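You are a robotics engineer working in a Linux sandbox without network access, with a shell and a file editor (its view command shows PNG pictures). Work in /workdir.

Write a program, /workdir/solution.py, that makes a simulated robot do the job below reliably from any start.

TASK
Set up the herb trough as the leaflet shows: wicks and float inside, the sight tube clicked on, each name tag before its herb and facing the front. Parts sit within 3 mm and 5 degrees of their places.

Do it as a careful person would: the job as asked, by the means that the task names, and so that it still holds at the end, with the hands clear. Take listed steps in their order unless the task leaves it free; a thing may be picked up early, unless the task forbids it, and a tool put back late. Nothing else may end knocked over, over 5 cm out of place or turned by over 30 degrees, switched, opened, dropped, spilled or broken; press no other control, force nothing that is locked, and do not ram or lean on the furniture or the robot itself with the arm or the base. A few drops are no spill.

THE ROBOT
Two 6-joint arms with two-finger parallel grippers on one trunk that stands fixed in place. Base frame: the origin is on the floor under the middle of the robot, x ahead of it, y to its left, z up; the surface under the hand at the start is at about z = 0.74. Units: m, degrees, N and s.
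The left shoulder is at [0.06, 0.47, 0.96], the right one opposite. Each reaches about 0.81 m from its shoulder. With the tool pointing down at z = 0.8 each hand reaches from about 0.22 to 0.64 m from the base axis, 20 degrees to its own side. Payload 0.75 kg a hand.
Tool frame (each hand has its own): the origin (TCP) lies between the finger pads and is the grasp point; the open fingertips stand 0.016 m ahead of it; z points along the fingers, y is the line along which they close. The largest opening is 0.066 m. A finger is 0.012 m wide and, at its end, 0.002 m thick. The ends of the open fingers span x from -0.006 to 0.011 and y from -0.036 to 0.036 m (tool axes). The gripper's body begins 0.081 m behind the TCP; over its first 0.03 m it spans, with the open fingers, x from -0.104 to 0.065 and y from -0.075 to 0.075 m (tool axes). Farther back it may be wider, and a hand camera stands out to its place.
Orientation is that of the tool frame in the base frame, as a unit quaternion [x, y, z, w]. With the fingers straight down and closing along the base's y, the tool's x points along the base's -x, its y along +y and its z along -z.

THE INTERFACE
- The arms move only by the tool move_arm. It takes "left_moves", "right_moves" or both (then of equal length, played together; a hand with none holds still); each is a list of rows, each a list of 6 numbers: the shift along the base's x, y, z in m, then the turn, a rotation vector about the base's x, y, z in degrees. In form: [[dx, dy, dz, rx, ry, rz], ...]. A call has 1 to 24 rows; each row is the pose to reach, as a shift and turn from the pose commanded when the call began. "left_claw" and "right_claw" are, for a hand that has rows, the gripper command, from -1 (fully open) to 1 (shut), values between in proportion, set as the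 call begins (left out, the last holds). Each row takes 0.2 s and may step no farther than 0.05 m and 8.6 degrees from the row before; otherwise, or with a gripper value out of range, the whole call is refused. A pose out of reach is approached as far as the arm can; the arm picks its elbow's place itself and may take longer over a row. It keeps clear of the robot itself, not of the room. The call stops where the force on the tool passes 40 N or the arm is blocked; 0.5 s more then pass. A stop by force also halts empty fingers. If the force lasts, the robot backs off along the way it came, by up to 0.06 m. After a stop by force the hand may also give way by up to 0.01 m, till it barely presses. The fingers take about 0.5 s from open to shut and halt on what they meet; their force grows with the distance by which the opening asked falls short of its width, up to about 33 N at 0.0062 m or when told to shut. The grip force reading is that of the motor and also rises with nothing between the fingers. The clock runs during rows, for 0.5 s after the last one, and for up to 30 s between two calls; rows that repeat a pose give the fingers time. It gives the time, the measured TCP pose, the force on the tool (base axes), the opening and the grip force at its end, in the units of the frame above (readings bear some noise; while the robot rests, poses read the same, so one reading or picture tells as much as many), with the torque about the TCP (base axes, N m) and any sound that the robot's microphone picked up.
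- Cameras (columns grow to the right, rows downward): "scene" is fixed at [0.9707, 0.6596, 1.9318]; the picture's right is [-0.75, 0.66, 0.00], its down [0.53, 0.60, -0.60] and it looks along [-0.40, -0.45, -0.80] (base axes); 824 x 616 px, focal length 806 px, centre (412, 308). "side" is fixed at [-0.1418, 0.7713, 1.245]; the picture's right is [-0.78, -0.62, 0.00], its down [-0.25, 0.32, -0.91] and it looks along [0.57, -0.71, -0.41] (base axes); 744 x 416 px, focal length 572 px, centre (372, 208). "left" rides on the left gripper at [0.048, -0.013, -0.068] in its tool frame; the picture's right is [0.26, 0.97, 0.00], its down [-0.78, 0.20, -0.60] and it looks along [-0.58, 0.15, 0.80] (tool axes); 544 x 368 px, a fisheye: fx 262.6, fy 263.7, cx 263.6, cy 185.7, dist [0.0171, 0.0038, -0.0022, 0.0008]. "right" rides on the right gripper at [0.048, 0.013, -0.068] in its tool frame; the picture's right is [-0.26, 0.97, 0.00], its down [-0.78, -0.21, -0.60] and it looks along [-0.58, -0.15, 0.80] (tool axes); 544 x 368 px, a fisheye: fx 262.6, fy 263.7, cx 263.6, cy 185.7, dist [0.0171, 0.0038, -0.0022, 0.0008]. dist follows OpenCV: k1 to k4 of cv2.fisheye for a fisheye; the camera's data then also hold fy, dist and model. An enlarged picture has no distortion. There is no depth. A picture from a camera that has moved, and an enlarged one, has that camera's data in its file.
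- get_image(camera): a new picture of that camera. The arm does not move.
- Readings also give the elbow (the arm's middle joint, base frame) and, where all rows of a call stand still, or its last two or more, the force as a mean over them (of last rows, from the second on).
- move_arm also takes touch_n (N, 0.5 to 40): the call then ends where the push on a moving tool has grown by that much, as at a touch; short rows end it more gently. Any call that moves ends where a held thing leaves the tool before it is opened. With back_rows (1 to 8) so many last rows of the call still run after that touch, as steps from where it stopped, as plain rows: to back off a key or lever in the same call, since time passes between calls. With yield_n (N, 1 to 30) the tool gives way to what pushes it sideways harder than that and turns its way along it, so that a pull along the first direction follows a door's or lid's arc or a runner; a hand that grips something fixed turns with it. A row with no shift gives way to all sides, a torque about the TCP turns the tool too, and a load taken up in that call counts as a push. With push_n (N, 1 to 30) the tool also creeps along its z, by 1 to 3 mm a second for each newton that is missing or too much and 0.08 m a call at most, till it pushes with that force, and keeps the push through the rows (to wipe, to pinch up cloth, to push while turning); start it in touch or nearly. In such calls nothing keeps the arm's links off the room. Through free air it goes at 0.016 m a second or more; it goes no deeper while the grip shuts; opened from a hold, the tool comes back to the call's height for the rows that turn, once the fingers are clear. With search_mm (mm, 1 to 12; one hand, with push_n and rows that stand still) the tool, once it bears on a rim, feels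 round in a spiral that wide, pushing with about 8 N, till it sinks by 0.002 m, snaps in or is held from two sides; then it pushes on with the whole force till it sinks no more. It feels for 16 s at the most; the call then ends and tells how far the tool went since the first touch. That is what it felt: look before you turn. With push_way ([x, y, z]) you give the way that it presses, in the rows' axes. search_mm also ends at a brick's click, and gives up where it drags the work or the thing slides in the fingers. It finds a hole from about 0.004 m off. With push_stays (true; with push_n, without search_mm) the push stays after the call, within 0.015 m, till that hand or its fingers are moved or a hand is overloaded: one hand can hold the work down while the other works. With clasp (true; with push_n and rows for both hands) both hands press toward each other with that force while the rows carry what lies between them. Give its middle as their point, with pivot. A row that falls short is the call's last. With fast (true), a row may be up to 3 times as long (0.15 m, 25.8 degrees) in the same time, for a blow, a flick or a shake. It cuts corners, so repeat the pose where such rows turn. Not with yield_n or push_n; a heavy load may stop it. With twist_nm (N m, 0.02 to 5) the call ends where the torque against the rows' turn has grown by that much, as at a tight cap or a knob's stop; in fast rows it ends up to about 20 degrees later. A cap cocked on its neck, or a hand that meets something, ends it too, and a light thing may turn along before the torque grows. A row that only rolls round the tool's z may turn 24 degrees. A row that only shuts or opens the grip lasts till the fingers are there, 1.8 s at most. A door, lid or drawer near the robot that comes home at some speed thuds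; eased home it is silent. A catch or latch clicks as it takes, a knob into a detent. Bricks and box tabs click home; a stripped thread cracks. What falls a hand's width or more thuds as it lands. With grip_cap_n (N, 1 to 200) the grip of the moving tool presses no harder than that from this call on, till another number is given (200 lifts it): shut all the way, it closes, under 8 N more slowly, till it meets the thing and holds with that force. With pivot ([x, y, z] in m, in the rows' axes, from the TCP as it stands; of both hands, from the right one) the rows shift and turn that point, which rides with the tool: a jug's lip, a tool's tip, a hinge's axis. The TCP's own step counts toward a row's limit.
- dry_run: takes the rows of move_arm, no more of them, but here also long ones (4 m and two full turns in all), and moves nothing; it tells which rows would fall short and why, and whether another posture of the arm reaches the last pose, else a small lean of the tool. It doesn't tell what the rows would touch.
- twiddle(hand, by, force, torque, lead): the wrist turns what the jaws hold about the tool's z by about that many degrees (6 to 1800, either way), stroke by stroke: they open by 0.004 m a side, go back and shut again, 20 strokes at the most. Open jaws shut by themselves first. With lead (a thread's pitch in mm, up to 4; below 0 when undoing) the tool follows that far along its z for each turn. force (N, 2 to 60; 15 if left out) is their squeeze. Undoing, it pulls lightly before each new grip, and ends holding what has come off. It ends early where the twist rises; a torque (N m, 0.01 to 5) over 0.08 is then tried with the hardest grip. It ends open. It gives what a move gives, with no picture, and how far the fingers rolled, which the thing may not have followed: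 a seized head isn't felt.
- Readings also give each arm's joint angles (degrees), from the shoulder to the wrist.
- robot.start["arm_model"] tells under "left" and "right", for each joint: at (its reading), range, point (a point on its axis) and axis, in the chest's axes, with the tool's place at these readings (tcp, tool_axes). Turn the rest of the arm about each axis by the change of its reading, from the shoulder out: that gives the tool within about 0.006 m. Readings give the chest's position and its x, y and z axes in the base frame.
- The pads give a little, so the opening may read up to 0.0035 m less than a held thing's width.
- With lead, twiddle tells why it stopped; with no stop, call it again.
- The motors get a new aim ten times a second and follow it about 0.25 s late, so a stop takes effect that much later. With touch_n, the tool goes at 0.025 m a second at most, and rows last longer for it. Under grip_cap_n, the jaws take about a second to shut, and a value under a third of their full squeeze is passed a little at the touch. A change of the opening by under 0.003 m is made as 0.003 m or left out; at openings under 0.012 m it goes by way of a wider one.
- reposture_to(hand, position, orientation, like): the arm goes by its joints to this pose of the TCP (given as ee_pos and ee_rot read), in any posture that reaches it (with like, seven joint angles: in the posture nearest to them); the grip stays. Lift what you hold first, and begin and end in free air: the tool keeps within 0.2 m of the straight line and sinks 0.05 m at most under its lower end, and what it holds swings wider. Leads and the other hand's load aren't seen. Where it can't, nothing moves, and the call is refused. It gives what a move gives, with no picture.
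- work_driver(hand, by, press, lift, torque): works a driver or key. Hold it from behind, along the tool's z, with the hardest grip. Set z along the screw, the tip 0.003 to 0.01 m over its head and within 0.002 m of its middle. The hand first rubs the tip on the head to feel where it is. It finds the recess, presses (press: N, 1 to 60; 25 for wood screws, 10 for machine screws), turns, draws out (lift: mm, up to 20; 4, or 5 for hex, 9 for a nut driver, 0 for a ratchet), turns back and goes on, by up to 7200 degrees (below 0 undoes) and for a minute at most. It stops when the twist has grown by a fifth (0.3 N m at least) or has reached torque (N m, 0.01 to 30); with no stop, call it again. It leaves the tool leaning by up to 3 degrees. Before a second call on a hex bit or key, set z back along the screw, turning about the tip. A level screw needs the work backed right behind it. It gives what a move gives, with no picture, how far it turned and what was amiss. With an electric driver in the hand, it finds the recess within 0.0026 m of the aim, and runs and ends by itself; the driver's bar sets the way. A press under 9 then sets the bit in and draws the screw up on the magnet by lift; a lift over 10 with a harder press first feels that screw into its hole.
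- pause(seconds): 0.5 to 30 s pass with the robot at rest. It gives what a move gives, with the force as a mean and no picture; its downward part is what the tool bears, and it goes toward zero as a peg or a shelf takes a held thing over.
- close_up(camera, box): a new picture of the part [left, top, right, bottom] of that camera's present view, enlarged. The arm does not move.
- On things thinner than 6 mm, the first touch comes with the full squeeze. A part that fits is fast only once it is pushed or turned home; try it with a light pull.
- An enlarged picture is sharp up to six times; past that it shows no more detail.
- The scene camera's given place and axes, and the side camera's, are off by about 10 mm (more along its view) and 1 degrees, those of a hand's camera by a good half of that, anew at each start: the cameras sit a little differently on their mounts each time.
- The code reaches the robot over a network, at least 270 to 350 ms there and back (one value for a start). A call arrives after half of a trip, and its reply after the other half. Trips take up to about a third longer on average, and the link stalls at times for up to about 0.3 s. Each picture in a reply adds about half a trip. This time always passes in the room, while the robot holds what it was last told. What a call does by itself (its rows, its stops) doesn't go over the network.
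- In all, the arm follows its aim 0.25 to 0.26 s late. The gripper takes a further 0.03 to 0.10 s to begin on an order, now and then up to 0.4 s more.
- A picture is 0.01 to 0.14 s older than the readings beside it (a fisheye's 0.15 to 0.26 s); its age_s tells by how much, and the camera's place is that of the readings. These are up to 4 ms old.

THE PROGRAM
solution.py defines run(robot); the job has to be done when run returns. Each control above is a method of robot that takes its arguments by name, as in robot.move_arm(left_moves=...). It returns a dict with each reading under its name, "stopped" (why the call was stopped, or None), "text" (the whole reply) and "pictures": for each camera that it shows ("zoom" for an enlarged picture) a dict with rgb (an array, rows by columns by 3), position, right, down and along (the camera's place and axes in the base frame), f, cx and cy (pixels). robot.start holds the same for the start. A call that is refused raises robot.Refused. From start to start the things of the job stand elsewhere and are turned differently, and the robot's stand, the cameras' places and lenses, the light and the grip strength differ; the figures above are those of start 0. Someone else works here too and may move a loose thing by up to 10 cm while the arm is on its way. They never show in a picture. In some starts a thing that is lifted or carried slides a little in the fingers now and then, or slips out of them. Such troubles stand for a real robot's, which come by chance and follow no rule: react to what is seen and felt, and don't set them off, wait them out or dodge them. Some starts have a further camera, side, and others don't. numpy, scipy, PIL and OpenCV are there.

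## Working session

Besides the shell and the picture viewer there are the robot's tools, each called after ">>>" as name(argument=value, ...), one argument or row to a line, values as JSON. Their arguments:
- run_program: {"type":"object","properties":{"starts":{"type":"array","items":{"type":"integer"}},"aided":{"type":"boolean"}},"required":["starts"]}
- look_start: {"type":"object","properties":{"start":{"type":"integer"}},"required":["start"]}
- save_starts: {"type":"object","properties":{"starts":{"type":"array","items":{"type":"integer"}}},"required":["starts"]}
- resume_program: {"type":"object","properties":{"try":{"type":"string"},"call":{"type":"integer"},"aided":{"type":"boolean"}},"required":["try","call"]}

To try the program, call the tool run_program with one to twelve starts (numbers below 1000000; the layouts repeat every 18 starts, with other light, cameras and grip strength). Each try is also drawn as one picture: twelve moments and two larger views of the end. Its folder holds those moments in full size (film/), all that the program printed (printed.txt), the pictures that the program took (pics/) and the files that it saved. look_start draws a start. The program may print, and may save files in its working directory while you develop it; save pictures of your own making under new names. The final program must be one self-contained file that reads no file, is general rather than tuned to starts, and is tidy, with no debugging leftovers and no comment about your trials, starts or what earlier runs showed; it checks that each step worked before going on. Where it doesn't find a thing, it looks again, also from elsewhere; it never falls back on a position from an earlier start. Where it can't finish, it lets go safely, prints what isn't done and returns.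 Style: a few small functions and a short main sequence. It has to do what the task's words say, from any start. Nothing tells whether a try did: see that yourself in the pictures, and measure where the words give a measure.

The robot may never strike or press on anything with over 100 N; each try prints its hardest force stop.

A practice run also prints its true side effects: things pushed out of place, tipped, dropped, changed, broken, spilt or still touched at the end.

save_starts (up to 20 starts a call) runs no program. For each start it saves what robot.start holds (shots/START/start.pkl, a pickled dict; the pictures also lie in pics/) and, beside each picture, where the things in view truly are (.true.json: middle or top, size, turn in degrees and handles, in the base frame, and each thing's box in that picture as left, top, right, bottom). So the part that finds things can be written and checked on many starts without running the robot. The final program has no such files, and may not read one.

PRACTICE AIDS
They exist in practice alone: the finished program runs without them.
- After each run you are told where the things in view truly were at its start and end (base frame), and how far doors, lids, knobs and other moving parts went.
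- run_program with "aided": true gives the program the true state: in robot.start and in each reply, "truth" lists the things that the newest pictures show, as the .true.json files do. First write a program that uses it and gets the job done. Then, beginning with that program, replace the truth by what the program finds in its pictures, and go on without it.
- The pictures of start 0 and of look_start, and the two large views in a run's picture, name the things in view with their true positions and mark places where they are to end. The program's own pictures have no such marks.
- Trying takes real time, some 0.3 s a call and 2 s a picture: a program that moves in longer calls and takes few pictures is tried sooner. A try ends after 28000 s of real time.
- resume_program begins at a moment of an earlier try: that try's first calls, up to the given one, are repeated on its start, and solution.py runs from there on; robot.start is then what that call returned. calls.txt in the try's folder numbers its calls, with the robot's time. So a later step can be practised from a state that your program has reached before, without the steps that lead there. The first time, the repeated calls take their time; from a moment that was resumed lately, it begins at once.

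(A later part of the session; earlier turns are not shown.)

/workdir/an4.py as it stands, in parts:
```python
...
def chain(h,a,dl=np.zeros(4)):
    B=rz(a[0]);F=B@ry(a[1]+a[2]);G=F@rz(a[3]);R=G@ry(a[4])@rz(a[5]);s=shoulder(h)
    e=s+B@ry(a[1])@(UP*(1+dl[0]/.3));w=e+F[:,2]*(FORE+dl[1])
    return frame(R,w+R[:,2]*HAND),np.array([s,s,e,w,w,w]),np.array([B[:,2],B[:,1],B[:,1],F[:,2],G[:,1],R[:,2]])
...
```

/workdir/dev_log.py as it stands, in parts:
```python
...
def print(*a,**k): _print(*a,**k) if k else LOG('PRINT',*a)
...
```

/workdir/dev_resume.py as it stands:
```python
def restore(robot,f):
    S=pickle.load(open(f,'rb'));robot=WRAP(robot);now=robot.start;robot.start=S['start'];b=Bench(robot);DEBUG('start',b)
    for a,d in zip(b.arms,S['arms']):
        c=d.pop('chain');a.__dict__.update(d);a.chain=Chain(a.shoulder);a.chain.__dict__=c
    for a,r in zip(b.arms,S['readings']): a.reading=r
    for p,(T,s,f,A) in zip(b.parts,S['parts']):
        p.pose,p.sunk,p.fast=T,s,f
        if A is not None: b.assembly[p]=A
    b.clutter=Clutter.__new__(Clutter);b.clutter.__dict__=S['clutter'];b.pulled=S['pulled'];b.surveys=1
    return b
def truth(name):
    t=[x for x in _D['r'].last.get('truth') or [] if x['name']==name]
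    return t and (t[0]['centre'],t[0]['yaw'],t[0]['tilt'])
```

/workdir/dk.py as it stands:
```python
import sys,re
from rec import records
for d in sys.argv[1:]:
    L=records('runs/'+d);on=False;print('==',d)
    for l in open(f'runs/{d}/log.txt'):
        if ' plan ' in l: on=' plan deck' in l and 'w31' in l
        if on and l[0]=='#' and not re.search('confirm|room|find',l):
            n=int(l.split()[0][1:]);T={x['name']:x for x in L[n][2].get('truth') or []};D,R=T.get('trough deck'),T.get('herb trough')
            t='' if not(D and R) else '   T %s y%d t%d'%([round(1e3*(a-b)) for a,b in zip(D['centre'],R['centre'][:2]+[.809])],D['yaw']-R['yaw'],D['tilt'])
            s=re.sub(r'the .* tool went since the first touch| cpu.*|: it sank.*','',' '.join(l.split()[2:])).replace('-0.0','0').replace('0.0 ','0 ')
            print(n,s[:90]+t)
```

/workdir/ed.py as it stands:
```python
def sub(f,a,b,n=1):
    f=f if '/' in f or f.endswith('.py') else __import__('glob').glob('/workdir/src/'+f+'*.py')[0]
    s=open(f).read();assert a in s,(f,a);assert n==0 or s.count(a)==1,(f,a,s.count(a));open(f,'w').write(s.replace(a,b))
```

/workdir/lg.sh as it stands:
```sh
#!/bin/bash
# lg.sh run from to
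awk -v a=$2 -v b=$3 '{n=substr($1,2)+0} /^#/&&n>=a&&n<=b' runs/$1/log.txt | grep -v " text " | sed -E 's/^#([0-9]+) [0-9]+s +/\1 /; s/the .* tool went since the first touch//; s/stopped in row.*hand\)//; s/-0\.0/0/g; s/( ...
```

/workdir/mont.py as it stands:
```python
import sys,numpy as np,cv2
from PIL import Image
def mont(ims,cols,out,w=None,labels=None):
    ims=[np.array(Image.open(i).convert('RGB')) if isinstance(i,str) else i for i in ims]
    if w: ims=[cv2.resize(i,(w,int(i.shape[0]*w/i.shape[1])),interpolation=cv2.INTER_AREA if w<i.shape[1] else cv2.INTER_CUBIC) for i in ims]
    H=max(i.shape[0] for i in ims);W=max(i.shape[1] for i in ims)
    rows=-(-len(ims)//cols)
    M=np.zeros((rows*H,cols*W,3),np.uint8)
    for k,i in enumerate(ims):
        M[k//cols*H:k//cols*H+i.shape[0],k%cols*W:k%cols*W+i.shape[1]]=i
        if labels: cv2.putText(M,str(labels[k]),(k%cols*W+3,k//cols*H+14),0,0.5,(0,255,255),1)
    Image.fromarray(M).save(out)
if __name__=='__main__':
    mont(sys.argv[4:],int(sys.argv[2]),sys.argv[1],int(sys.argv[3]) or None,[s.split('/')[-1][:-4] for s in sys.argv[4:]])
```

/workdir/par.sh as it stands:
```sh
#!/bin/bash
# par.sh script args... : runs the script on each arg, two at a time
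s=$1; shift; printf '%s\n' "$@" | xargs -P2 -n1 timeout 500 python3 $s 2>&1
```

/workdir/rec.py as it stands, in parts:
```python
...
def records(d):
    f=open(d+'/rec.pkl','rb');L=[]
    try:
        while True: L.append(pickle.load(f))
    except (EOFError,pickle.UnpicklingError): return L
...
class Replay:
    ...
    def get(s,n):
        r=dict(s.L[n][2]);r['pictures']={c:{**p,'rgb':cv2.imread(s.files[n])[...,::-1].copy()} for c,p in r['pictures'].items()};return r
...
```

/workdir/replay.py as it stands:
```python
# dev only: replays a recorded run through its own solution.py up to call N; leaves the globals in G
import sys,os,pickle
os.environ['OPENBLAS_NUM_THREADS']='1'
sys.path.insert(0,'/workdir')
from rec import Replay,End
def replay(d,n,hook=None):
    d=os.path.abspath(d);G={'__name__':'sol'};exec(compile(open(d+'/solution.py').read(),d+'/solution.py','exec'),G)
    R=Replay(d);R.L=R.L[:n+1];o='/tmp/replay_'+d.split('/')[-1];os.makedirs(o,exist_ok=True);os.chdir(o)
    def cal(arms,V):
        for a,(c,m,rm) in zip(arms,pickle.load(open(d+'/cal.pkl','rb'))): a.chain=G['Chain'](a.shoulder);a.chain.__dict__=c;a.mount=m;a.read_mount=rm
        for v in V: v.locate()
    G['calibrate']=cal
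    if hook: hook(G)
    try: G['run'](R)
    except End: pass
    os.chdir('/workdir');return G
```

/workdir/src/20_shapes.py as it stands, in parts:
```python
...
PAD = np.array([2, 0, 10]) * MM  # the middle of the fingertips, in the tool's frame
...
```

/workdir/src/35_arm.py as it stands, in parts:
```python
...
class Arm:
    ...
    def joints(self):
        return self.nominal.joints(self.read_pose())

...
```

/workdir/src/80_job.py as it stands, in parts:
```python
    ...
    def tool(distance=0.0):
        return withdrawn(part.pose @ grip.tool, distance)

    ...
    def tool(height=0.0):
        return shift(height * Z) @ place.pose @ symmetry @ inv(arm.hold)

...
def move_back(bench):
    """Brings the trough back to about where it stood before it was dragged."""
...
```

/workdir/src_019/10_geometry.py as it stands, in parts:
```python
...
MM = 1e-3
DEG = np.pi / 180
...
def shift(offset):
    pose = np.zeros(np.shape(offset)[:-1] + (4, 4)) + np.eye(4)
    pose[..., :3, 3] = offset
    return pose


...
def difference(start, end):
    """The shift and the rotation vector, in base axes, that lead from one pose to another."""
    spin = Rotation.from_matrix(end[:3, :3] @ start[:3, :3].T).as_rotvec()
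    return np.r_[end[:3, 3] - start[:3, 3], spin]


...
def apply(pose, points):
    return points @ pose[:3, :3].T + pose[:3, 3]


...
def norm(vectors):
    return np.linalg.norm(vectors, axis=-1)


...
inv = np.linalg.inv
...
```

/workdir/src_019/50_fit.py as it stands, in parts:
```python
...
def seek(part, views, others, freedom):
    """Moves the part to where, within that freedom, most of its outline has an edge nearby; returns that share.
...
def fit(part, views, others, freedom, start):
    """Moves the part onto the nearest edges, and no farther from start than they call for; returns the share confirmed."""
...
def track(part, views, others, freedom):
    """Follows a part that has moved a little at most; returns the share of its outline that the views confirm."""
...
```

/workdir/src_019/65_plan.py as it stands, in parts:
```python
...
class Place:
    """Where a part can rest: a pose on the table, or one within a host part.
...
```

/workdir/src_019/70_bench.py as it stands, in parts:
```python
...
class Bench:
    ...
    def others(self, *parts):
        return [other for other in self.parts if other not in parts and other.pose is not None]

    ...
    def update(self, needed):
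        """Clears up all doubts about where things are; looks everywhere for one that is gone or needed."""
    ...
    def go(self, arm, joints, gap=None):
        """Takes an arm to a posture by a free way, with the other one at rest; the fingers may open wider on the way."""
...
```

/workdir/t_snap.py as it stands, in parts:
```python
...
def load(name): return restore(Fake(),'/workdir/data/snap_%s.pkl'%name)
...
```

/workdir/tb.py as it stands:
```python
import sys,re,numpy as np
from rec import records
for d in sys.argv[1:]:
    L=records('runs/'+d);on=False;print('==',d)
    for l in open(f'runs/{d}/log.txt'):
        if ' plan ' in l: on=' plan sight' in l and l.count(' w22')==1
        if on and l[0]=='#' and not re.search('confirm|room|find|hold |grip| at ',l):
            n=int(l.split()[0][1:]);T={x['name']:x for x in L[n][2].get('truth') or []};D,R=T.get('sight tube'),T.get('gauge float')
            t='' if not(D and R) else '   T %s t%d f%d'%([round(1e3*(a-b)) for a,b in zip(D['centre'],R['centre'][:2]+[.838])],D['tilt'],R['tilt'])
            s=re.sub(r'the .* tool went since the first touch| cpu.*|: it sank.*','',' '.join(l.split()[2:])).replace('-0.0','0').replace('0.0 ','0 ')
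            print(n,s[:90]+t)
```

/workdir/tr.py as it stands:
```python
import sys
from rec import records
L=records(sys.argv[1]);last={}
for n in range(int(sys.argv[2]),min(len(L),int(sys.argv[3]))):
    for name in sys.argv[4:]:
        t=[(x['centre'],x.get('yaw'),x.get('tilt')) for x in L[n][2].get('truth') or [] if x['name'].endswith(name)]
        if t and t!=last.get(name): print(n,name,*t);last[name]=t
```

View /workdir/v/a.png

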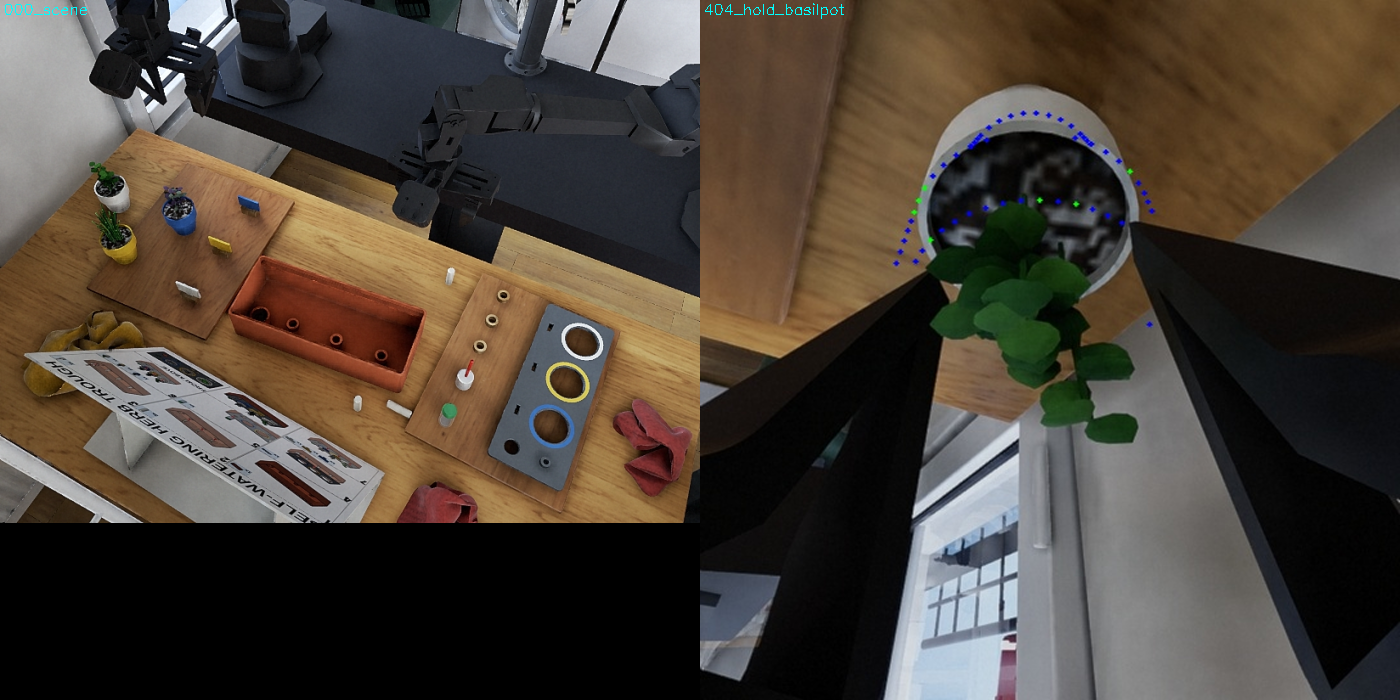

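```bash
cd /workdir && python3 dk.py 025_start103 | grep -v "hold deck 1 0.[789]" | cut -c1-125; python3 tb.py 025_start103 | cut -c1-125; ./lg.sh 025_start103 312 345 140
```

```text
== 025_start103
226 plan deck 2.0 l w31 l35/e99>l34/e53 [0.535, 016, 0.798]   T [-50, 371, -41] y92 t0
233 at (-0.8 0.1 -0.7|0.2 0.4 -0.2) [-1. -0. 3.]   T [-50, 371, -41] y92 t0
234 grip gap 30 29.0   T [-50, 370, -40] y92 t0
242 hold deck 1 0.64 (1.3 0.3 -0.9|0.7 1.5 1.0)   T [1, 2, 51] y1 t1
247 above (0 -0.2 37.5|-0.1 0.1 -0.3) [-1. 2. -2.]   T [1, 0, 38] y1 t0
253 down (3.4 -1.2 20.5|-0.9 -0.6 0.5) [ 1. -0. 4.] -1.8 -0.4 1.9 3.7 4.2 6.5   T [3, -1, 22] y2 t3
254 feel : [0032, 002, 0005]   T [5, -6, 16] y3 t6
254 down (5.6 -2.4 12.0|-0.8 -1.7 3.1) [10. -9. 6.]   T [5, -6, 16] y3 t6
255 feel : [0038, 0.001, 0006]   T [5, -10, 16] y2 t6
255 down (7.5 -1.0 11.6|-0.8 -1.8 5.6) [10. -9. 8.]   T [5, -10, 16] y2 t6
257 hold deck 1 0.57 (-3.1 -0.6 1.5|-0.5 -2.1 -2.3)   T [0, -11, 47] y1 t5
259 hold deck 1 0.61 (-0.4 0 0.6|-0.1 0 -0.3)   T [-4, -11, 46] y-7 t3
267 above (-1.5 0.5 35.3|0.1 0.2 0) [ 2. -1. -1.]   T [4, -7, 41] y-6 t3
272 down (0.6 -0.9 15.6|-0.3 -0.2 0.2) [ 0. -0. 4.] -1.5 -2.1 -2.1 -0.3 2.9   T [5, -8, 21] y-6 t4
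275 above (-0.3 -0.2 12.8|0.1 -0.2 -0.1) [ 5. -7. -0.]   T [5, -8, 19] y-6 t4
278 down (1.0 -0.8 9.4|-0.2 -0.8 -0.1) [-4. 4. 7.] 1.5 4.2 7.9   T [5, -8, 14] y-7 t10
285 above (-2.4 0.1 10.2|0.1 0.1 -0.3) [-0. -1. -1.]   T [3, -7, 15] y-7 t10
287 down (1.0 -0.6 8.6|0.1 -0.5 0) [-7. 6. 9.] 3.3 7.4   T [5, -8, 14] y-7 t10
288 feel : [0.0027, 0004, 0049]   T [6, -8, 11] y-2 t17
288 down (5.9 -1.2 5.5|-0.7 -0.6 1.0) [-8. 6. 7.]   T [6, -8, 11] y-2 t17
289 feel : [0047, 0.0028, 0088] stopped in row 3 (left hand)   T [4, -2, 6] y1 t20
289 down (1.9 1.6 -2.3|-1.1 -1.0 1.3) [ 2. -3. 1.]   T [4, -2, 6] y1 t20
314 holds deck (1.6 0.3 -5.6|24.1 -13.7 5.3)   T [0, -2, -4] y2 t27
314 plan deck 5.6 r w31 l50/e50>l25/e37 [0.524, 012, 0.798]   T [0, -2, -4] y2 t27
331 plan deck 2.0 r w31 l-50/e51>l-25/e52 [0.498, 016, 0.798]   T [0, -1, -4] y2 t27
335 PRINT Trying again: the deck is not where it was expected.   T [0, -1, -4] y2 t27
361 holds deck (1.8 0.5 -5.6|24.3 -13.7 5.3)   T [0, -1, -4] y2 t27
361 plan deck 2.4 r w31 l51/e58>l25/e51 [0.497, 016, 0.798]   T [0, -1, -4] y2 t27
372 at (-0.6 -0.8 -0.8|0 0.2 -0.3) [-0. -1. -4.]   T [0, -1, -4] y2 t27
373 grip gap 31.2 29.1   T [0, -3, -3] y2 t28
389 above (5.8 -2.1 21.3|0.3 -1.2 -0.2) [ 3. -1. 16.]   T [10, -6, 21] y5 t17
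391 down (5.6 -1.1 20.9|0.3 -1.0 -0.3) [-2. -9. 15.] 4.7 9.4   T [9, -5, 21] y5 t17
393 PRINT Trying again: the right arm does not reach there.   T [0, -3, 16] y0 t6
434 plan deck 1.3 r w31 l-19/e64>l-20/e53 [0.48, 015, 0.799]   T [12, -49, 9] y-5 t0
442 at (-0.7 0.6 -0.5|0.1 0 0.0) [-6. -7. 1.]   T [12, -49, 9] y-5 t0
443 grip gap 29.6 28.6   T [13, -50, 10] y-5 t0
456 above (-0.3 -0.2 36.7|0.3 0.1 0.0) [ 7. 9. -2.]   T [0, -1, 38] y0 t0
461 down (0.2 -0.1 14.3|0.4 -0.2 0.0) [1. 0. 2.] -0.6 2.1 0.9 2.4 2.6   T [0, -1, 16] y0 t0
463 above (0.3 0.2 12.2|0.2 -0.2 0) [ 3. 4. -1.]   T [1, -1, 14] y0 t0
467 down (1.2 -0.9 3.8|0.1 -0.6 0.4) [-1. 0. 8.] -0.1 3.1 4.5 6.9   T [1, -2, 5] y0 t2
468 feel : [0.0005, 0.0028, 0057] stopped in row 3 (right hand)   T [2, 1, 1] y0 t0
468 down (1.7 2.5 -2.6|1.2 -1.6 0.1) [-6. -8. 0.]   T [2, 1, 1] y0 t0
472 holds deck (-1.3 0.6 -1.1|0.3 0.1 0.2)   T [1, 1, 0] y0 t0
479 holds deck (-0.7 0.9 -0.9|0.4 -0.1 0.0)   T [1, 1, 0] y0 t0
== 025_start103
502 plan sight tube 1.0 r w22 l0/e64>l0/e54 [0.505, -0.132, 0.813]   T [-157, 120, -73] t0 f0
521 above (0.5 -0.1 12.9|0 -0.2 0) [ 0. 0. -2.]   T [0, 1, 12] t2 f0
525 down (1.2 1.1 2.3|0.2 -0.3 -0.1) [1. 1. 6.] 1.2 1.5 1.7 5.2   T [0, 2, 1] t2 f0
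526 down (2.5 0.8 1.2|0.5 -0.7 -0.1) [ 5. 4. 18.] heard: snap   T [1, 0, 0] t1 f0
530 holds sight tube (0.1 1.4 0.8|-0.1 -0.1 -0.1)   T [1, 1, 0] t0 f0
530 holds sight tube (0.1 1.4 0.8|-0.1 -0.1 -0.1)   T [1, 1, 0] t0 f0
314 confirm trough 3 .88 (-.2 -.1 -.1|.1 .1 0)
314 confirm deck 3 .93 (-.1 .1 .1|-.1 -.3 .0)
314 holds deck (1.6 .3 -5.6|24.1 -13.7 5.3)
314 plan deck 5.6 r w31 l50/e50>l25/e37 [0.524, 012, .798]
314 room [5.6, 2.6, inf, 11.8] .03 []
314 plan trough 1.1 r w11 l20/e54>l20/e64 [0.495, 012, .74]
316 confirm trough 1 .94 (.0 -.5 0|-.1 .1 .0)
319 at (-.7 -.5 -.9|-.1 .2 .1) [-2. -.  2.]
320 grip gap 10.8 29.2
331 confirm trough 3 .80 (3.3 -4.1 .1|-.1 .1 -.1)
331 confirm trough 3 .80 (.1 -.2 .0|-.1 0 0)
331 plan deck 2.0 r w31 l-50/e51>l-25/e52 [0.498, 016, .798]
335 confirm deck 1 .00 (.0 .0 .0|.0 .0 .0)
335 PRINT Trying again: the deck is not where it was expected.
```

```bash
cd /workdir && ./lg.sh 025_start98 60 420 150 | grep -E "plan|PRINT|find wick|room|holds"; echo;  ./lg.sh 025_start99 55 260 150 | grep -E "plan|PRINT|find wick|room"; echo; ./lg.sh 025_start94 95 125 150;  ./lg.sh 025_start131 545 585 170 | grep -v confirm
```

```text
60 find wick .97 ([0.305, 048, .761], '')
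60 find wick .96 ([0.571, .056, .761], '')
60 find wick .96 ([0.288, 091, .761], '')
60 plan wick 1.0 r w12 l0/e98>l0/e69 [0.458, -.117, .746]
86 holds wick (0 -.3 .2|.0 .0 0)
86 holds wick (0 -.3 .2|.0 .0 0)
86 plan wick 1.0 r w12 l9/e94>l9/e57 [0.458, 038, .747]
108 holds wick (.4 .1 .3|0 .0 -.5)
108 holds wick (.4 .1 .3|0 .0 -.5)
108 plan wick 2.4 l w12 l30/e46>l29/e75 [0.458, .044, .746]
131 holds wick (-.1 -1.0 -.2|.1 -.1 .3)
131 holds wick (-.1 -1.0 -.2|.1 -.1 .3)
131 plan float 2.0 l w4 l0/e79>l0/e75 [0.258, 0, .74] r w4 l0/e75>l0/e77 [0.463, -.176, .747]
151 holds float (-.2 .6 -.1|0 0 .1)
151 plan float 1.0 r w4 l0/e75>l0/e77 [0.463, -.176, .747]
173 holds float (.4 -.4 -.2|.1 .1 .0)
173 holds float (.4 -.4 -.2|.1 .1 .0)
179 holds wick (-.1 -1.0 .2|-.4 1.0 .1)
179 holds wick (0 .1 .3|-.7 -.5 -1.1)
187 find wick .83 ([0.785, .476, .753], 'lying')
187 find wick .83 ([0.785, .476, .753], 'lying')
187 find wick .83 ([0.785, .476, .753], 'lying')
187 holds float (.5 .1 .1|-.2 -.2 .1)
246 find wick .75 ([0.48, .047, .758], 'lying')
255 find wick .66 ([0.614, .075, .755], 'lying')
262 find wick .63 ([0.615, .077, .755], 'lying')
271 find wick .60 ([0.48, .046, .758], 'lying')
322 find wick .70 ([0.696, .476, .746], 'lying')
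329 plan wick inf
329 room [inf, inf, inf, inf] 0 []
329 PRINT Trying again: the wick seems out of reach.
397 find wick .76 ([0.481, .048, .757], 'lying')
404 find wick .82 ([0.481, .047, .758], 'lying')
411 plan wick 2.7 r w12 l-34/e50>l35/e64 [0.459, .043, .745]

60 find wick .99 ([0.422, .057, .761], '')
60 find wick .93 ([0.647, .174, .77], '')
60 find wick .50 ([0.847, .39, .762], '')
73 find wick .57 ([0.756, .381, .743], 'lying')
79 find wick .50 ([0.795, .525, .747], 'lying')
86 plan wick 1.5 r w12 l-25/e58>l-25/e52 [0.562, 062, .745]
116 plan wick 2.8 l w12 l34/e48>l34/e46 [0.567, .02, .746]
152 plan wick inf
152 room [inf, inf, inf, inf] 0 []
152 PRINT Trying again: the wick seems out of reach.
221 find wick .55 ([0.167, .63, .751], 'lying')
228 find wick .50 None

96 hold wick 1 .93 (.2 .0 -.2|-.1 -.1 0)
96 confirm trough 1 .87 (1.0 .5 -.3|.0 .0 .1)
97 above (.1 0 15.3|0 -.1 0) [-11. -11.   .]
99 down (1.2 .9 11.5|.3 -.1 .0) [-7. -7.  3.] 1.3 5.3
105 above (.6 .2 17.8|0 .0 .1) [2. 2. 2.]
110 down (-.6 -.4 -1.5|.1 .1 .0) [8. 9. 6.] -4.9 -5.6 -4.6 -.6 1.5
112 PRINT Trying again: the right arm does not reach there.
122 confirm trough 3 .75 (-1.5 -1.1 -.2|.4 .0 .2)
122 confirm trough 3 .75 (0 .0 0|.1 .0 .0)
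546 at (-.2 -.3 -.1|.0 -.1 -.1) [-14.  -1.   3.]
547 grip gap 56.9 33.4
549 hold sage pot 1 .83 (-.1 -.2 -.2|-.1 .1 .2)
551 hold sage pot 1 .83 (.0 -.1 0|0 .0 .1)
553 hold sage pot 1 .87 (.0 .0 .0|.0 .1 0)
554 above (.7 .2 4.0|.0 .1 -.1) [-12.  -1.   1.]
556 down (1.9 .1 -.2|-.1 -.7 .1) [-8.  .  4.] 1.1 2.9
560 holds sage pot (.5 1.9 .4|-.2 .1 0)
560 PRINT Trying again: no free way was found for the right arm.
578 plan sage pot 6.5 r w48 l19/e52>l27/e116 [0.506, -.529, .77] r w58 l-49/e51>l39/e49 [0.486, 046, .777]
578 room [6.5, 7.0] 0 []
583 at (-.4 -.7 -.1|-.2 .2 -.2) [-9. -1.  2.]
584 grip gap 45.1 33.2
```

```bash
cd /workdir && python3 tr.py runs/025_start103 205 260 "gauge float" "herb trough" | tail -22; python3 - <<'E'
from rec import records
L=records('runs/025_start98');last=None
for n in range(120,200):
    t=[(x['centre'],x['tilt']) for x in L[n][2].get('truth') or [] if 'wick' in x['name'] and x['centre'][1]>0.02]
    if t and t!=last: print(n,L[n][0],[k for k in L[n][1]][:1],t,L[n][2].get('left_ee_pos'));last=t
E
./lg.sh 025_start98 120 131;./lg.sh 025_start98 173 190; python3 mont.py v/a.png 3 500 runs/025_start103/dbg/240_hold_deck.jpg runs/025_start103/dbg/242_hold_deck.jpg runs/025_start99/pics/000_scene.png
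```

```text
205 gauge float ([0.348, 0.041, 0.811], 110.0, 1)
205 herb trough ([0.535, -0.016, 0.777], -90.0, 0)
206 gauge float ([0.557, -0.135, 0.869], 119.0, 0)
208 gauge float ([0.559, -0.133, 0.821], 120.0, 1)
210 gauge float ([0.558, -0.134, 0.807], 121.0, 1)
211 gauge float ([0.558, -0.134, 0.804], 121.0, 1)
212 gauge float ([0.557, -0.135, 0.8], 121.0, 1)
213 gauge float ([0.558, -0.134, 0.797], 121.0, 1)
214 gauge float ([0.558, -0.134, 0.793], 121.0, 1)
215 gauge float ([0.558, -0.134, 0.789], 121.0, 1)
217 gauge float ([0.558, -0.135, 0.789], 121.0, 0)
250 gauge float ([0.559, -0.135, 0.789], 121.0, 1)
251 gauge float ([0.559, -0.135, 0.789], 121.0, 2)
253 gauge float ([0.559, -0.136, 0.789], 121.0, 2)
254 gauge float ([0.559, -0.134, 0.79], 123.0, 7)
254 herb trough ([0.532, -0.013, 0.777], -89.0, 0)
255 gauge float ([0.562, -0.129, 0.79], 129.0, 10)
255 herb trough ([0.53, -0.008, 0.777], -86.0, 0)
256 gauge float ([0.558, -0.123, 0.789], 130.0, 0)
256 herb trough ([0.526, -0.008, 0.777], -85.0, 0)
120 move_arm ['left_moves'] [([0.458, 0.05, 0.79], 1)] [0.4575, 0.0568, 0.8077]
122 move_arm ['left_moves'] [([0.451, 0.048, 0.786], 4)] [0.4513, 0.0552, 0.8041]
123 move_arm ['left_moves'] [([0.452, 0.048, 0.786], 4)] [0.4518, 0.0548, 0.8044]
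124 move_arm ['left_moves'] [([0.453, 0.048, 0.782], 4)] [0.4529, 0.0551, 0.8]
125 move_arm ['left_moves'] [([0.452, 0.048, 0.778], 4)] [0.4525, 0.0551, 0.7961]
126 move_arm ['left_moves'] [([0.453, 0.047, 0.778], 4)] [0.4531, 0.0546, 0.7956]
127 move_arm ['left_moves'] [([0.453, 0.047, 0.777], 4)] [0.4539, 0.0544, 0.7953]
128 move_arm ['left_moves'] [([0.454, 0.047, 0.777], 4)] [0.454, 0.0541, 0.7953]
129 move_arm ['left_moves'] [([0.48, 0.052, 0.758], 112)] [0.454, 0.0548, 0.7954]
121 hold wick 1 .72 (-3.2 1.2 10.0|-1.3 -3.0 1.6)
121 confirm trough 1 .92 (.4 -.2 0|.0 .0 .1)
123 above (-.5 -.2 13.8|.2 .2 -.4) [ . -1. -.]
127 down (1.9 -.9 4.7|-.1 -.4 .0) [-6.  6. 10.] -.2 .0 3.7 7.6
131 confirm trough 1 .80 (-.4 -.3 -.1|.1 0 .0)
131 confirm wick 1 .71 (-1.0 .1 -.2|-.1 -.1 .3)
131 holds wick (-.1 -1.0 -.2|.1 -.1 .3)
131 holds wick (-.1 -1.0 -.2|.1 -.1 .3)
131 plan float 2.0 l w4 l0/e79>l0/e75 [0.258, 0, .74] r w4 l0/e75>l0/e77 [0.463, -.176, .747]
173 confirm trough 1 .77 (-.3 .0 -.2|.0 .1 -.1)
173 confirm float 1 .94 (-.3 -.3 -.2|.1 -.1 .0)
173 holds float (.4 -.4 -.2|.1 .1 .0)
173 holds float (.4 -.4 -.2|.1 .1 .0)
179 confirm trough 3 .73 (.3 .5 -.5|.3 -.4 -.1)
179 confirm wick 3 .97 (-.8 .4 0|1.0 .4 .1)
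179 holds wick (-.1 -1.0 .2|-.4 1.0 .1)
179 confirm wick 3 .98 (-.3 .2 0|-.5 .7 -.7)
179 holds wick (0 .1 .3|-.7 -.5 -1.1)
179 confirm wick 3 .00 (.0 .0 .0|.0 .0 .0)
187 confirm trough 3 .78 (-.2 -.3 -.1|.1 .0 .0)
187 confirm wick 3 .00 (.0 .0 .0|.0 .0 .0)
187 find wick .83 ([0.785, .476, .753], 'lying')
187 confirm trough 0 .00 (.0 .0 .0|.0 .0 .0)
187 confirm wick 0 .00 (.0 .0 .0|.0 .0 .0)
187 find wick .83 ([0.785, .476, .753], 'lying')
187 confirm trough 0 .00 (.0 .0 .0|.0 .0 .0)
187 confirm wick 0 .00 (.0 .0 .0|.0 .0 .0)
187 find wick .83 ([0.785, .476, .753], 'lying')
187 confirm float 3 .94 (.3 -.3 .3|-.3 .3 .1)
187 holds float (.5 .1 .1|-.2 -.2 .1)
```

View /workdir/v/a.png

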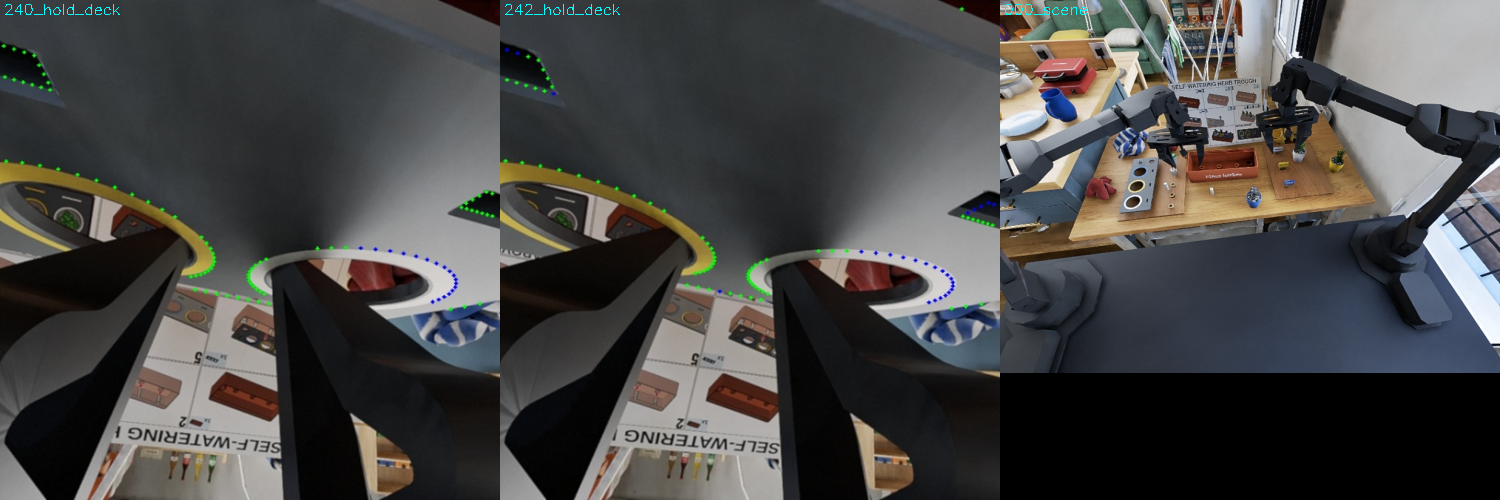

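```bash
cd /workdir && cat > t_hold.py <<'E'
import sys,pickle,numpy as np
from replay import replay
d=sys.argv[1];out=[]
def hook(G):
    old=G['Bench'].check_hold;globals().update({k:v for k,v in G.items() if k not in('print','__name__','d')})
    def ch(self,arm,view):
        part=arm.load;start=view.tool@arm.hold;axes=view.tool[:3,:3].T
        steps=np.block([[axes,0*axes],[np.cross(axes,start[:3,3]-apply(view.tool,PAD)),axes]]);fr=np.diag([1.5*MM,.5*MM,1.5*MM,DEG,3*DEG,DEG])@steps
        res=[];O=self.others(part)
        for w in (-1,0,3,8):
            part.pose=start
            if w>0: seek(part,[view],O,w*fr)
            s=fit(part,[view],O,(max(1,w/2) if w>=0 else 1e-3)*fr,start);res.append((s,inv(view.tool)@part.pose))
        r=G['_D']['r'];c=apply(start,part.middle)
        key={'deck':'trough deck','float':'gauge float','wick':'wick stick'}.get(part.name,part.name.replace(' tag',' name tag'))
        t=[x for x in r.last.get('truth') or [] if x['name']==key];t=min(t,key=lambda x:norm(np.subtract(x['centre'],c))) if t else None
        h=arm.hold;ok=old(self,arm,view)
        out.append(dict(n=r.n,name=part.name,hold=h,new=arm.hold,res=res,tool=view.tool,truth=t,middle=part.middle,gap=arm.gap))
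        return ok
    G['Bench'].check_hold=ch
replay(d,2000,hook);pickle.dump(out,open('/workdir/data/hold_%s.pkl'%d.split('/')[-1],'wb'));print(d,len(out))
E
time ./par.sh t_hold.py runs/025_start* | tr '\n' ' '
```

```text
Still running in the background as job /tmp/bash_jobs.1000/88a97a210bb6 (pid 12261).
```

```bash
cd /workdir && time ./par.sh t_hold.py runs/019_start* | tr '\n' ' '; cat > t_hold2.py <<'E'
exec(open('/workdir/t_snap.py').read())
N=0
for f in sorted(glob.glob('/workdir/data/hold_*.pkl')):
    E=pickle.load(open(f,'rb'));prev=None
    for e in E:
        N+=1;m=e['middle'];j=(apply(e['new'],m)-apply(e['hold'],m))/MM;a=norm(difference(e['hold'],e['new'])[3:])/DEG
        e['tc']=None if e['truth'] is None else apply(inv(e['tool']),np.array(e['truth']['centre']))
        chosen=[k for k,(s,h) in zip((-1,0,3,8),e['res']) if np.allclose(h,e['new'],atol=1e-7)]
        if chosen and chosen[0]>0:
            def err(h): return '%.1f'%(norm(apply(h,m)-e['tc'])/MM) if e['tc'] is not None else '?'
            same=prev is not None and np.allclose(prev['new'],e['hold'])
            tj=((e['tc']-prev['tc'])/MM).round(1) if same and prev['tc'] is not None and e['tc'] is not None else ''
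            print(f[19:-4],e['n'],e['name'],'w',chosen[0],[round(float(s),2) for s,_ in e['res']],'jump',j.round(1),'%.1f'%a,'true',tj,'err',err(e['res'][1][1]),err(e['new']))
        prev=e
print(N)
E
python3 t_hold2.py
```

```text
Still running in the background as job /tmp/bash_jobs.1000/fdb69e0d5c2a (pid 12331).
```

```bash
cd /workdir; cat /tmp/bash_jobs.1000/88a97a210bb6/stdout; echo; python3 t_hold2.py
```

```text
{'The herb trough is set up.': 1} runs/025_start101 43 {'Trying again: the deck is not where it was expected.': 1, 'Trying again: the right arm does not reach there.': 1, 'The herb trough is set up.': 1} runs/025_start103 60 {'The herb trough is set up.': 1} runs/025_start125 55 {'Trying again: the basil pot slides in the fingers.': 1, 'Trying again: the basil pot slipped from the fingers.': 1, 'Given up: the basil pot was not found within reach. Not in place: basil pot, chives pot, sage pot, basil tag, chives tag, sage tag': 1} runs/025_start140 30 {'Trying again: the chives pot is not where it was expected.': 1, 'Trying again: no free way was found for the right arm.': 1, 'The herb trough is set up.': 1} runs/025_start131 58 {'The herb trough is set up.': 1} runs/025_start90 46 {'The herb trough is set up.': 1} runs/025_start91 49 {'The herb trough is set up.': 1} runs/025_start93 46 {'Trying again: the right arm does not reach there.': 1, 'The herb trough is set up.': 1} runs/025_start94 43 {'The herb trough is set up.': 1} runs/025_start96 49 {'Trying again: the wick seems out of reach.': 1, 'The herb trough is set up.': 1} runs/025_start98 46 {'Trying again: the wick seems out of reach.': 1, 'The herb trough is set up.': 1} runs/025_start99 49 
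019_start100 183 wick w 8 [0.93, 0.61, 0.76, 0.93] jump [-0.1  0.5 -1.3] 2.3 true [0.2 0.3 0. ] err 4.3 3.6
019_start100 344 sight tube w 8 [0.24, 0.56, 0.6, 0.96] jump [ 2.7 -0.  -1.9] 20.3 true [ 2.3  0.2 -2.2] err 7.0 4.1
019_start107 394 sight tube w 8 [0.39, 0.56, 0.57, 0.76] jump [ 5.3  0.2 -4.8] 21.8 true [ 3.6  0.4 -5.3] err 5.1 2.0
019_start107 676 basil tag w 3 [0.25, 0.3, 0.6, 0.61] jump [ 3.7 -0.5  1.3] 0.9 true [ 4.1 -1.1  3.1] err 6.9 2.6
019_start113 244 deck w 3 [0.72, 0.78, 0.94, 0.85] jump [ 1.1  0.3 -1.5] 0.6 true  err 0.8 1.8
019_start113 527 basil pot w 3 [0.47, 0.58, 0.75, 0.48] jump [ 2.6 -1.   6.2] 5.1 true  err 6.5 2.1
019_start113 531 basil pot w 3 [0.36, 0.36, 0.57, 0.54] jump [ 3.2  0.6 -3.4] 3.6 true [-0.1  0.1  0. ] err 6.0 4.2
019_start79 159 wick w 8 [0.79, 0.76, 0.79, 0.94] jump [ 3.  -0.2  2.9] 14.8 true [ 9.6  3.  -3.8] err 10.2 9.5
019_start84 522 chives pot w 8 [0.65, 0.67, 0.73, 0.86] jump [ 2.6 -0.6  2.1] 7.7 true [ 4.5  2.4 -0.5] err 4.9 7.4
019_start84 524 chives pot w 3 [0.67, 0.76, 0.86, 0.84] jump [ 1.6 -0.3  0.8] 3.7 true [-0.2  0.9 -0.1] err 8.6 9.7
019_start85 279 deck w 3 [0.17, 0.72, 0.78, 0.21] jump [ 0.7 -0.5  4.4] 9.0 true  err 2.6 3.5
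019_start95 457 sage pot w 8 [0.3, 0.68, 0.77, 0.88] jump [-2.1 -0.7  0.1] 1.5 true  err 4.7 4.0
025_start103 242 deck w 3 [0.75, 0.62, 0.7, 0.72] jump [ 1.   0.3 -0.8] 1.9 true [ 0.2 -0.7 -0.8] err 0.6 1.1
025_start103 383 deck w 8 [0.14, 0.36, 0.49, 0.97] jump [-2.8 -0.1 -7.5] 15.2 true [-3.4  0.3 -6.7] err 6.7 1.1
025_start140 317 deck w 3 [0.32, 0.5, 0.89, 0.6] jump [3.5 0.3 0.9] 3.9 true [-1.6  1.2  5.1] err 4.3 3.9
025_start94 94 wick w 8 [0.77, 0.75, 0.79, 0.93] jump [2.6 0.2 1.1] 10.8 true [-1.4  5.2  0.4] err 5.5 7.3
025_start98 121 wick w 8 [0.64, 0.56, 0.62, 0.88] jump [-2.2  0.5  9.5] 3.6 true [ 0.2  0.5 -0.5] err 5.2 11.4
025_start99 623 chives tag w 8 [0.74, 0.71, 0.71, 0.92] jump [-1.6 -0.   1.4] 3.3 true [-2.2 -0.3 -1.2] err 5.3 5.9
025_start99 625 chives tag w 8 [0.41, 0.66, 0.64, 0.94] jump [-2.2 -0.   1.4] 4.4 true [-0.3  0.4 -0.9] err 5.8 7.4
1180
```

```bash
cd /workdir && sed -i "s/'true',tj,'err',err(e\['res'\]\[1\]\[1\]),err(e\['new'\]))/'tilt true',e['truth'] and e['truth']['tilt'],'est',[round(np.arccos(min(1,abs((e['tool']@h)[2,2])))\/DEG) for h in(e['hold'],e['res'][1][1],e['new'])],'dz',[round((apply(e['tool']@h,m)[2]-e['truth']['centre'][2])\/MM) for h in(e['hold'],e['res'][1][1],e['new'])])/" t_hold2.py && python3 t_hold2.py | cut -c5-150; python3 mont.py v/a.png 4 420 runs/025_start98/dbg/119_hold_wick.jpg runs/025_start98/dbg/121_hold_wick.jpg runs/025_start94/dbg/094_hold_wick.jpg runs/019_start79/dbg/159_hold_wick.jpg
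```

```text
start100 183 wick w 8 [0.93, 0.61, 0.76, 0.93] jump [-0.1  0.5 -1.3] 2.3 tilt true 1 est [1, 1, 3] dz [0, 0, 1]
start100 344 sight tube w 8 [0.24, 0.56, 0.6, 0.96] jump [ 2.7 -0.  -1.9] 20.3 tilt true 18 est [5, 5, 18] dz [-1, 1, 1]
start107 394 sight tube w 8 [0.39, 0.56, 0.57, 0.76] jump [ 5.3  0.2 -4.8] 21.8 tilt true 32 est [5, 2, 17] dz [-2, -1, 1]
start107 676 basil tag w 3 [0.25, 0.3, 0.6, 0.61] jump [ 3.7 -0.5  1.3] 0.9 tilt true 0 est [0, 0, 1] dz [5, 6, 1]
start113 244 deck w 3 [0.72, 0.78, 0.94, 0.85] jump [ 1.1  0.3 -1.5] 0.6 tilt true 1 est [1, 1, 0] dz [0, -1, 0]
start113 527 basil pot w 3 [0.47, 0.58, 0.75, 0.48] jump [ 2.6 -1.   6.2] 5.1 tilt true 98 est [86, 87, 82] dz [4, 4, -1]
start113 531 basil pot w 3 [0.36, 0.36, 0.57, 0.54] jump [ 3.2  0.6 -3.4] 3.6 tilt true 94 est [90, 90, 86] dz [3, 4, 3]
start79 159 wick w 8 [0.79, 0.76, 0.79, 0.94] jump [ 3.  -0.2  2.9] 14.8 tilt true 1 est [0, 0, 15] dz [1, 1, -3]
start84 522 chives pot w 8 [0.65, 0.67, 0.73, 0.86] jump [ 2.6 -0.6  2.1] 7.7 tilt true 87 est [90, 89, 82] dz [-2, -3, -5]
start84 524 chives pot w 3 [0.67, 0.76, 0.86, 0.84] jump [ 1.6 -0.3  0.8] 3.7 tilt true 79 est [89, 88, 86] dz [-6, -6, -7]
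start85 279 deck w 3 [0.17, 0.72, 0.78, 0.21] jump [ 0.7 -0.5  4.4] 9.0 tilt true 9 est [2, 9, 9] dz [3, -1, -1]
start95 457 sage pot w 8 [0.3, 0.68, 0.77, 0.88] jump [-2.1 -0.7  0.1] 1.5 tilt true 90 est [88, 88, 87] dz [-1, 0, -2]
start103 242 deck w 3 [0.75, 0.62, 0.7, 0.72] jump [ 1.   0.3 -0.8] 1.9 tilt true 1 est [0, 1, 2] dz [0, 0, 0]
start103 383 deck w 8 [0.14, 0.36, 0.49, 0.97] jump [-2.8 -0.1 -7.5] 15.2 tilt true 14 est [28, 27, 14] dz [-8, -6, -1]
start140 317 deck w 3 [0.32, 0.5, 0.89, 0.6] jump [3.5 0.3 0.9] 3.9 tilt true 3 est [1, 1, 3] dz [3, 2, 0]
start94 94 wick w 8 [0.77, 0.75, 0.79, 0.93] jump [2.6 0.2 1.1] 10.8 tilt true 1 est [1, 1, 11] dz [0, 1, -2]
start98 121 wick w 8 [0.64, 0.56, 0.62, 0.88] jump [-2.2  0.5  9.5] 3.6 tilt true 1 est [1, 1, 3] dz [0, 0, -7]
start99 623 chives tag w 8 [0.74, 0.71, 0.71, 0.92] jump [-1.6 -0.   1.4] 3.3 tilt true 1 est [1, 1, 3] dz [0, 0, -3]
start99 625 chives tag w 8 [0.41, 0.66, 0.64, 0.94] jump [-2.2 -0.   1.4] 4.4 tilt true 4 est [0, 3, 4] dz [-3, -3, -6]
```

View /workdir/v/a.png

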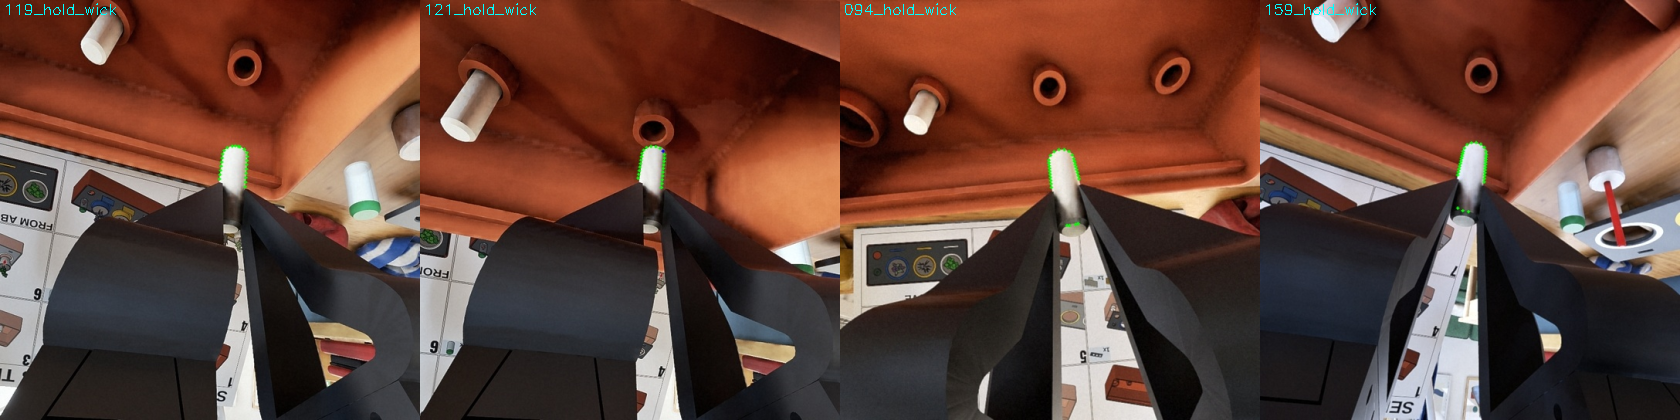

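```bash
cd /workdir && python3 - <<'E'
from ed import sub
sub('50','''def track(part, views, others, freedom):''','''def track(part, views, others, freedom, widths=(0, 3, 8)):''')
sub('50','''    for width in (0, 3, 8):
''','''    for width in widths:
''')
sub('70','''        share = track(part, [view], self.others(part), np.diag([1.5 * MM, 0.5 * MM, 1.5 * MM, DEG, 3 * DEG, DEG]) @ steps)
''','''        others, freedom = self.others(part), np.diag([1.5 * MM, 0.5 * MM, 1.5 * MM, DEG, 3 * DEG, DEG]) @ steps
        share = fit(part, [view], others, 0.001 * freedom, part.pose)
        if share > 0.6:  # it has not moved, and a wide search in a single view might go astray
            track(part, [view], others, freedom, widths=[0])
        else:
            share = track(part, [view], others, freedom)
''')
sub('80','''    bench.go(arm, arm.chain.joints(tool(place.lift)))
    for _ in range(3):
''','''    bench.go(arm, arm.chain.joints(tool(place.lift)))
    for _ in range(1 if part is bench.deck else 3):  # the deck hides the trough, which a failed try may have shifted
''')
sub('80','''def move_back(bench):
    """Brings the trough back to about where it stood before it was dragged."""
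    goal = Place(shift(bench.pulled * X) @ bench.trough.pose, lift=0.08)
''','''def move_back(bench, distance):
    """Brings the trough back to about where it stood before it was dragged."""
    goal = Place(shift(distance * X) @ bench.trough.pose, lift=0.08)
''')
sub('80','''    bench.update(trough)
    wicks''','''    bench.update(trough)
    origin = trough.pose
    wicks''')
sub('80','''    if bench.pulled > 0.04:
        move_back(bench)
''','''    drift = (origin - trough.pose)[0, 3]
    if bench.pulled and drift > 0.038:
        move_back(bench, drift)
''')
E
./lg.sh 025_start99 55 330 150 | grep -E "wick|PRINT" | grep -v hold | head -40; python3 - <<'E'
from rec import records
L=records('/workdir/runs/025_start99');last=None
for n in range(0,330):
    t=sorted((x['centre'],x['tilt']) for x in L[n][2].get('truth') or [] if 'wick' in x['name'] and x['centre'][1]>0.2)
    if t and t!=last: print(n,t);last=t
E
```

```text
60 find wick .99 ([0.422, .057, .761], '')
60 find wick .93 ([0.647, .174, .77], '')
60 find wick .50 ([0.847, .39, .762], '')
73 confirm wick 3 .55 (-4.5 1.2 1.6|2.4 .4 -.4)
73 find wick .57 ([0.756, .381, .743], 'lying')
79 confirm wick 3 .00 (.0 .0 .0|.0 .0 .0)
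79 find wick .50 ([0.795, .525, .747], 'lying')
86 confirm wick 3 .75 (0 .7 1.0|-2.8 3.7 .4)
86 plan wick 1.5 r w12 l-25/e58>l-25/e52 [0.562, 062, .745]
91 confirm wick 1 .96 (.7 .7 .0|0 .0 -.3)
116 confirm wick 1 .94 (.3 .1 .1|0 0 .1)
116 plan wick 2.8 l w12 l34/e48>l34/e46 [0.567, .02, .746]
119 confirm wick 1 .95 (-.2 .9 -.1|0 0 .2)
152 confirm wick 1 .94 (-.3 1.0 -.1|0 0 -.1)
152 plan wick inf
152 PRINT Trying again: the wick seems out of reach.
221 find wick .55 ([0.167, .63, .751], 'lying')
228 confirm wick 3 .00 (.0 .0 .0|.0 .0 .0)
228 find wick .50 None
279 find wick .94 ([0.469, .242, .77], '')
279 plan wick 1.7 l w12 l24/e100>l25/e54 [0.573, .096, .746]
281 confirm wick 1 .59 (-.3 -.4 0|0 0 -.1)
303 confirm wick 1 .85 (-.3 -.3 .1|0 0 -.1)
0 [([0.467, 0.247, 0.77], 0)]
287 [([0.467, 0.248, 0.77], 0)]
288 [([0.467, 0.248, 0.798], 0)]
```

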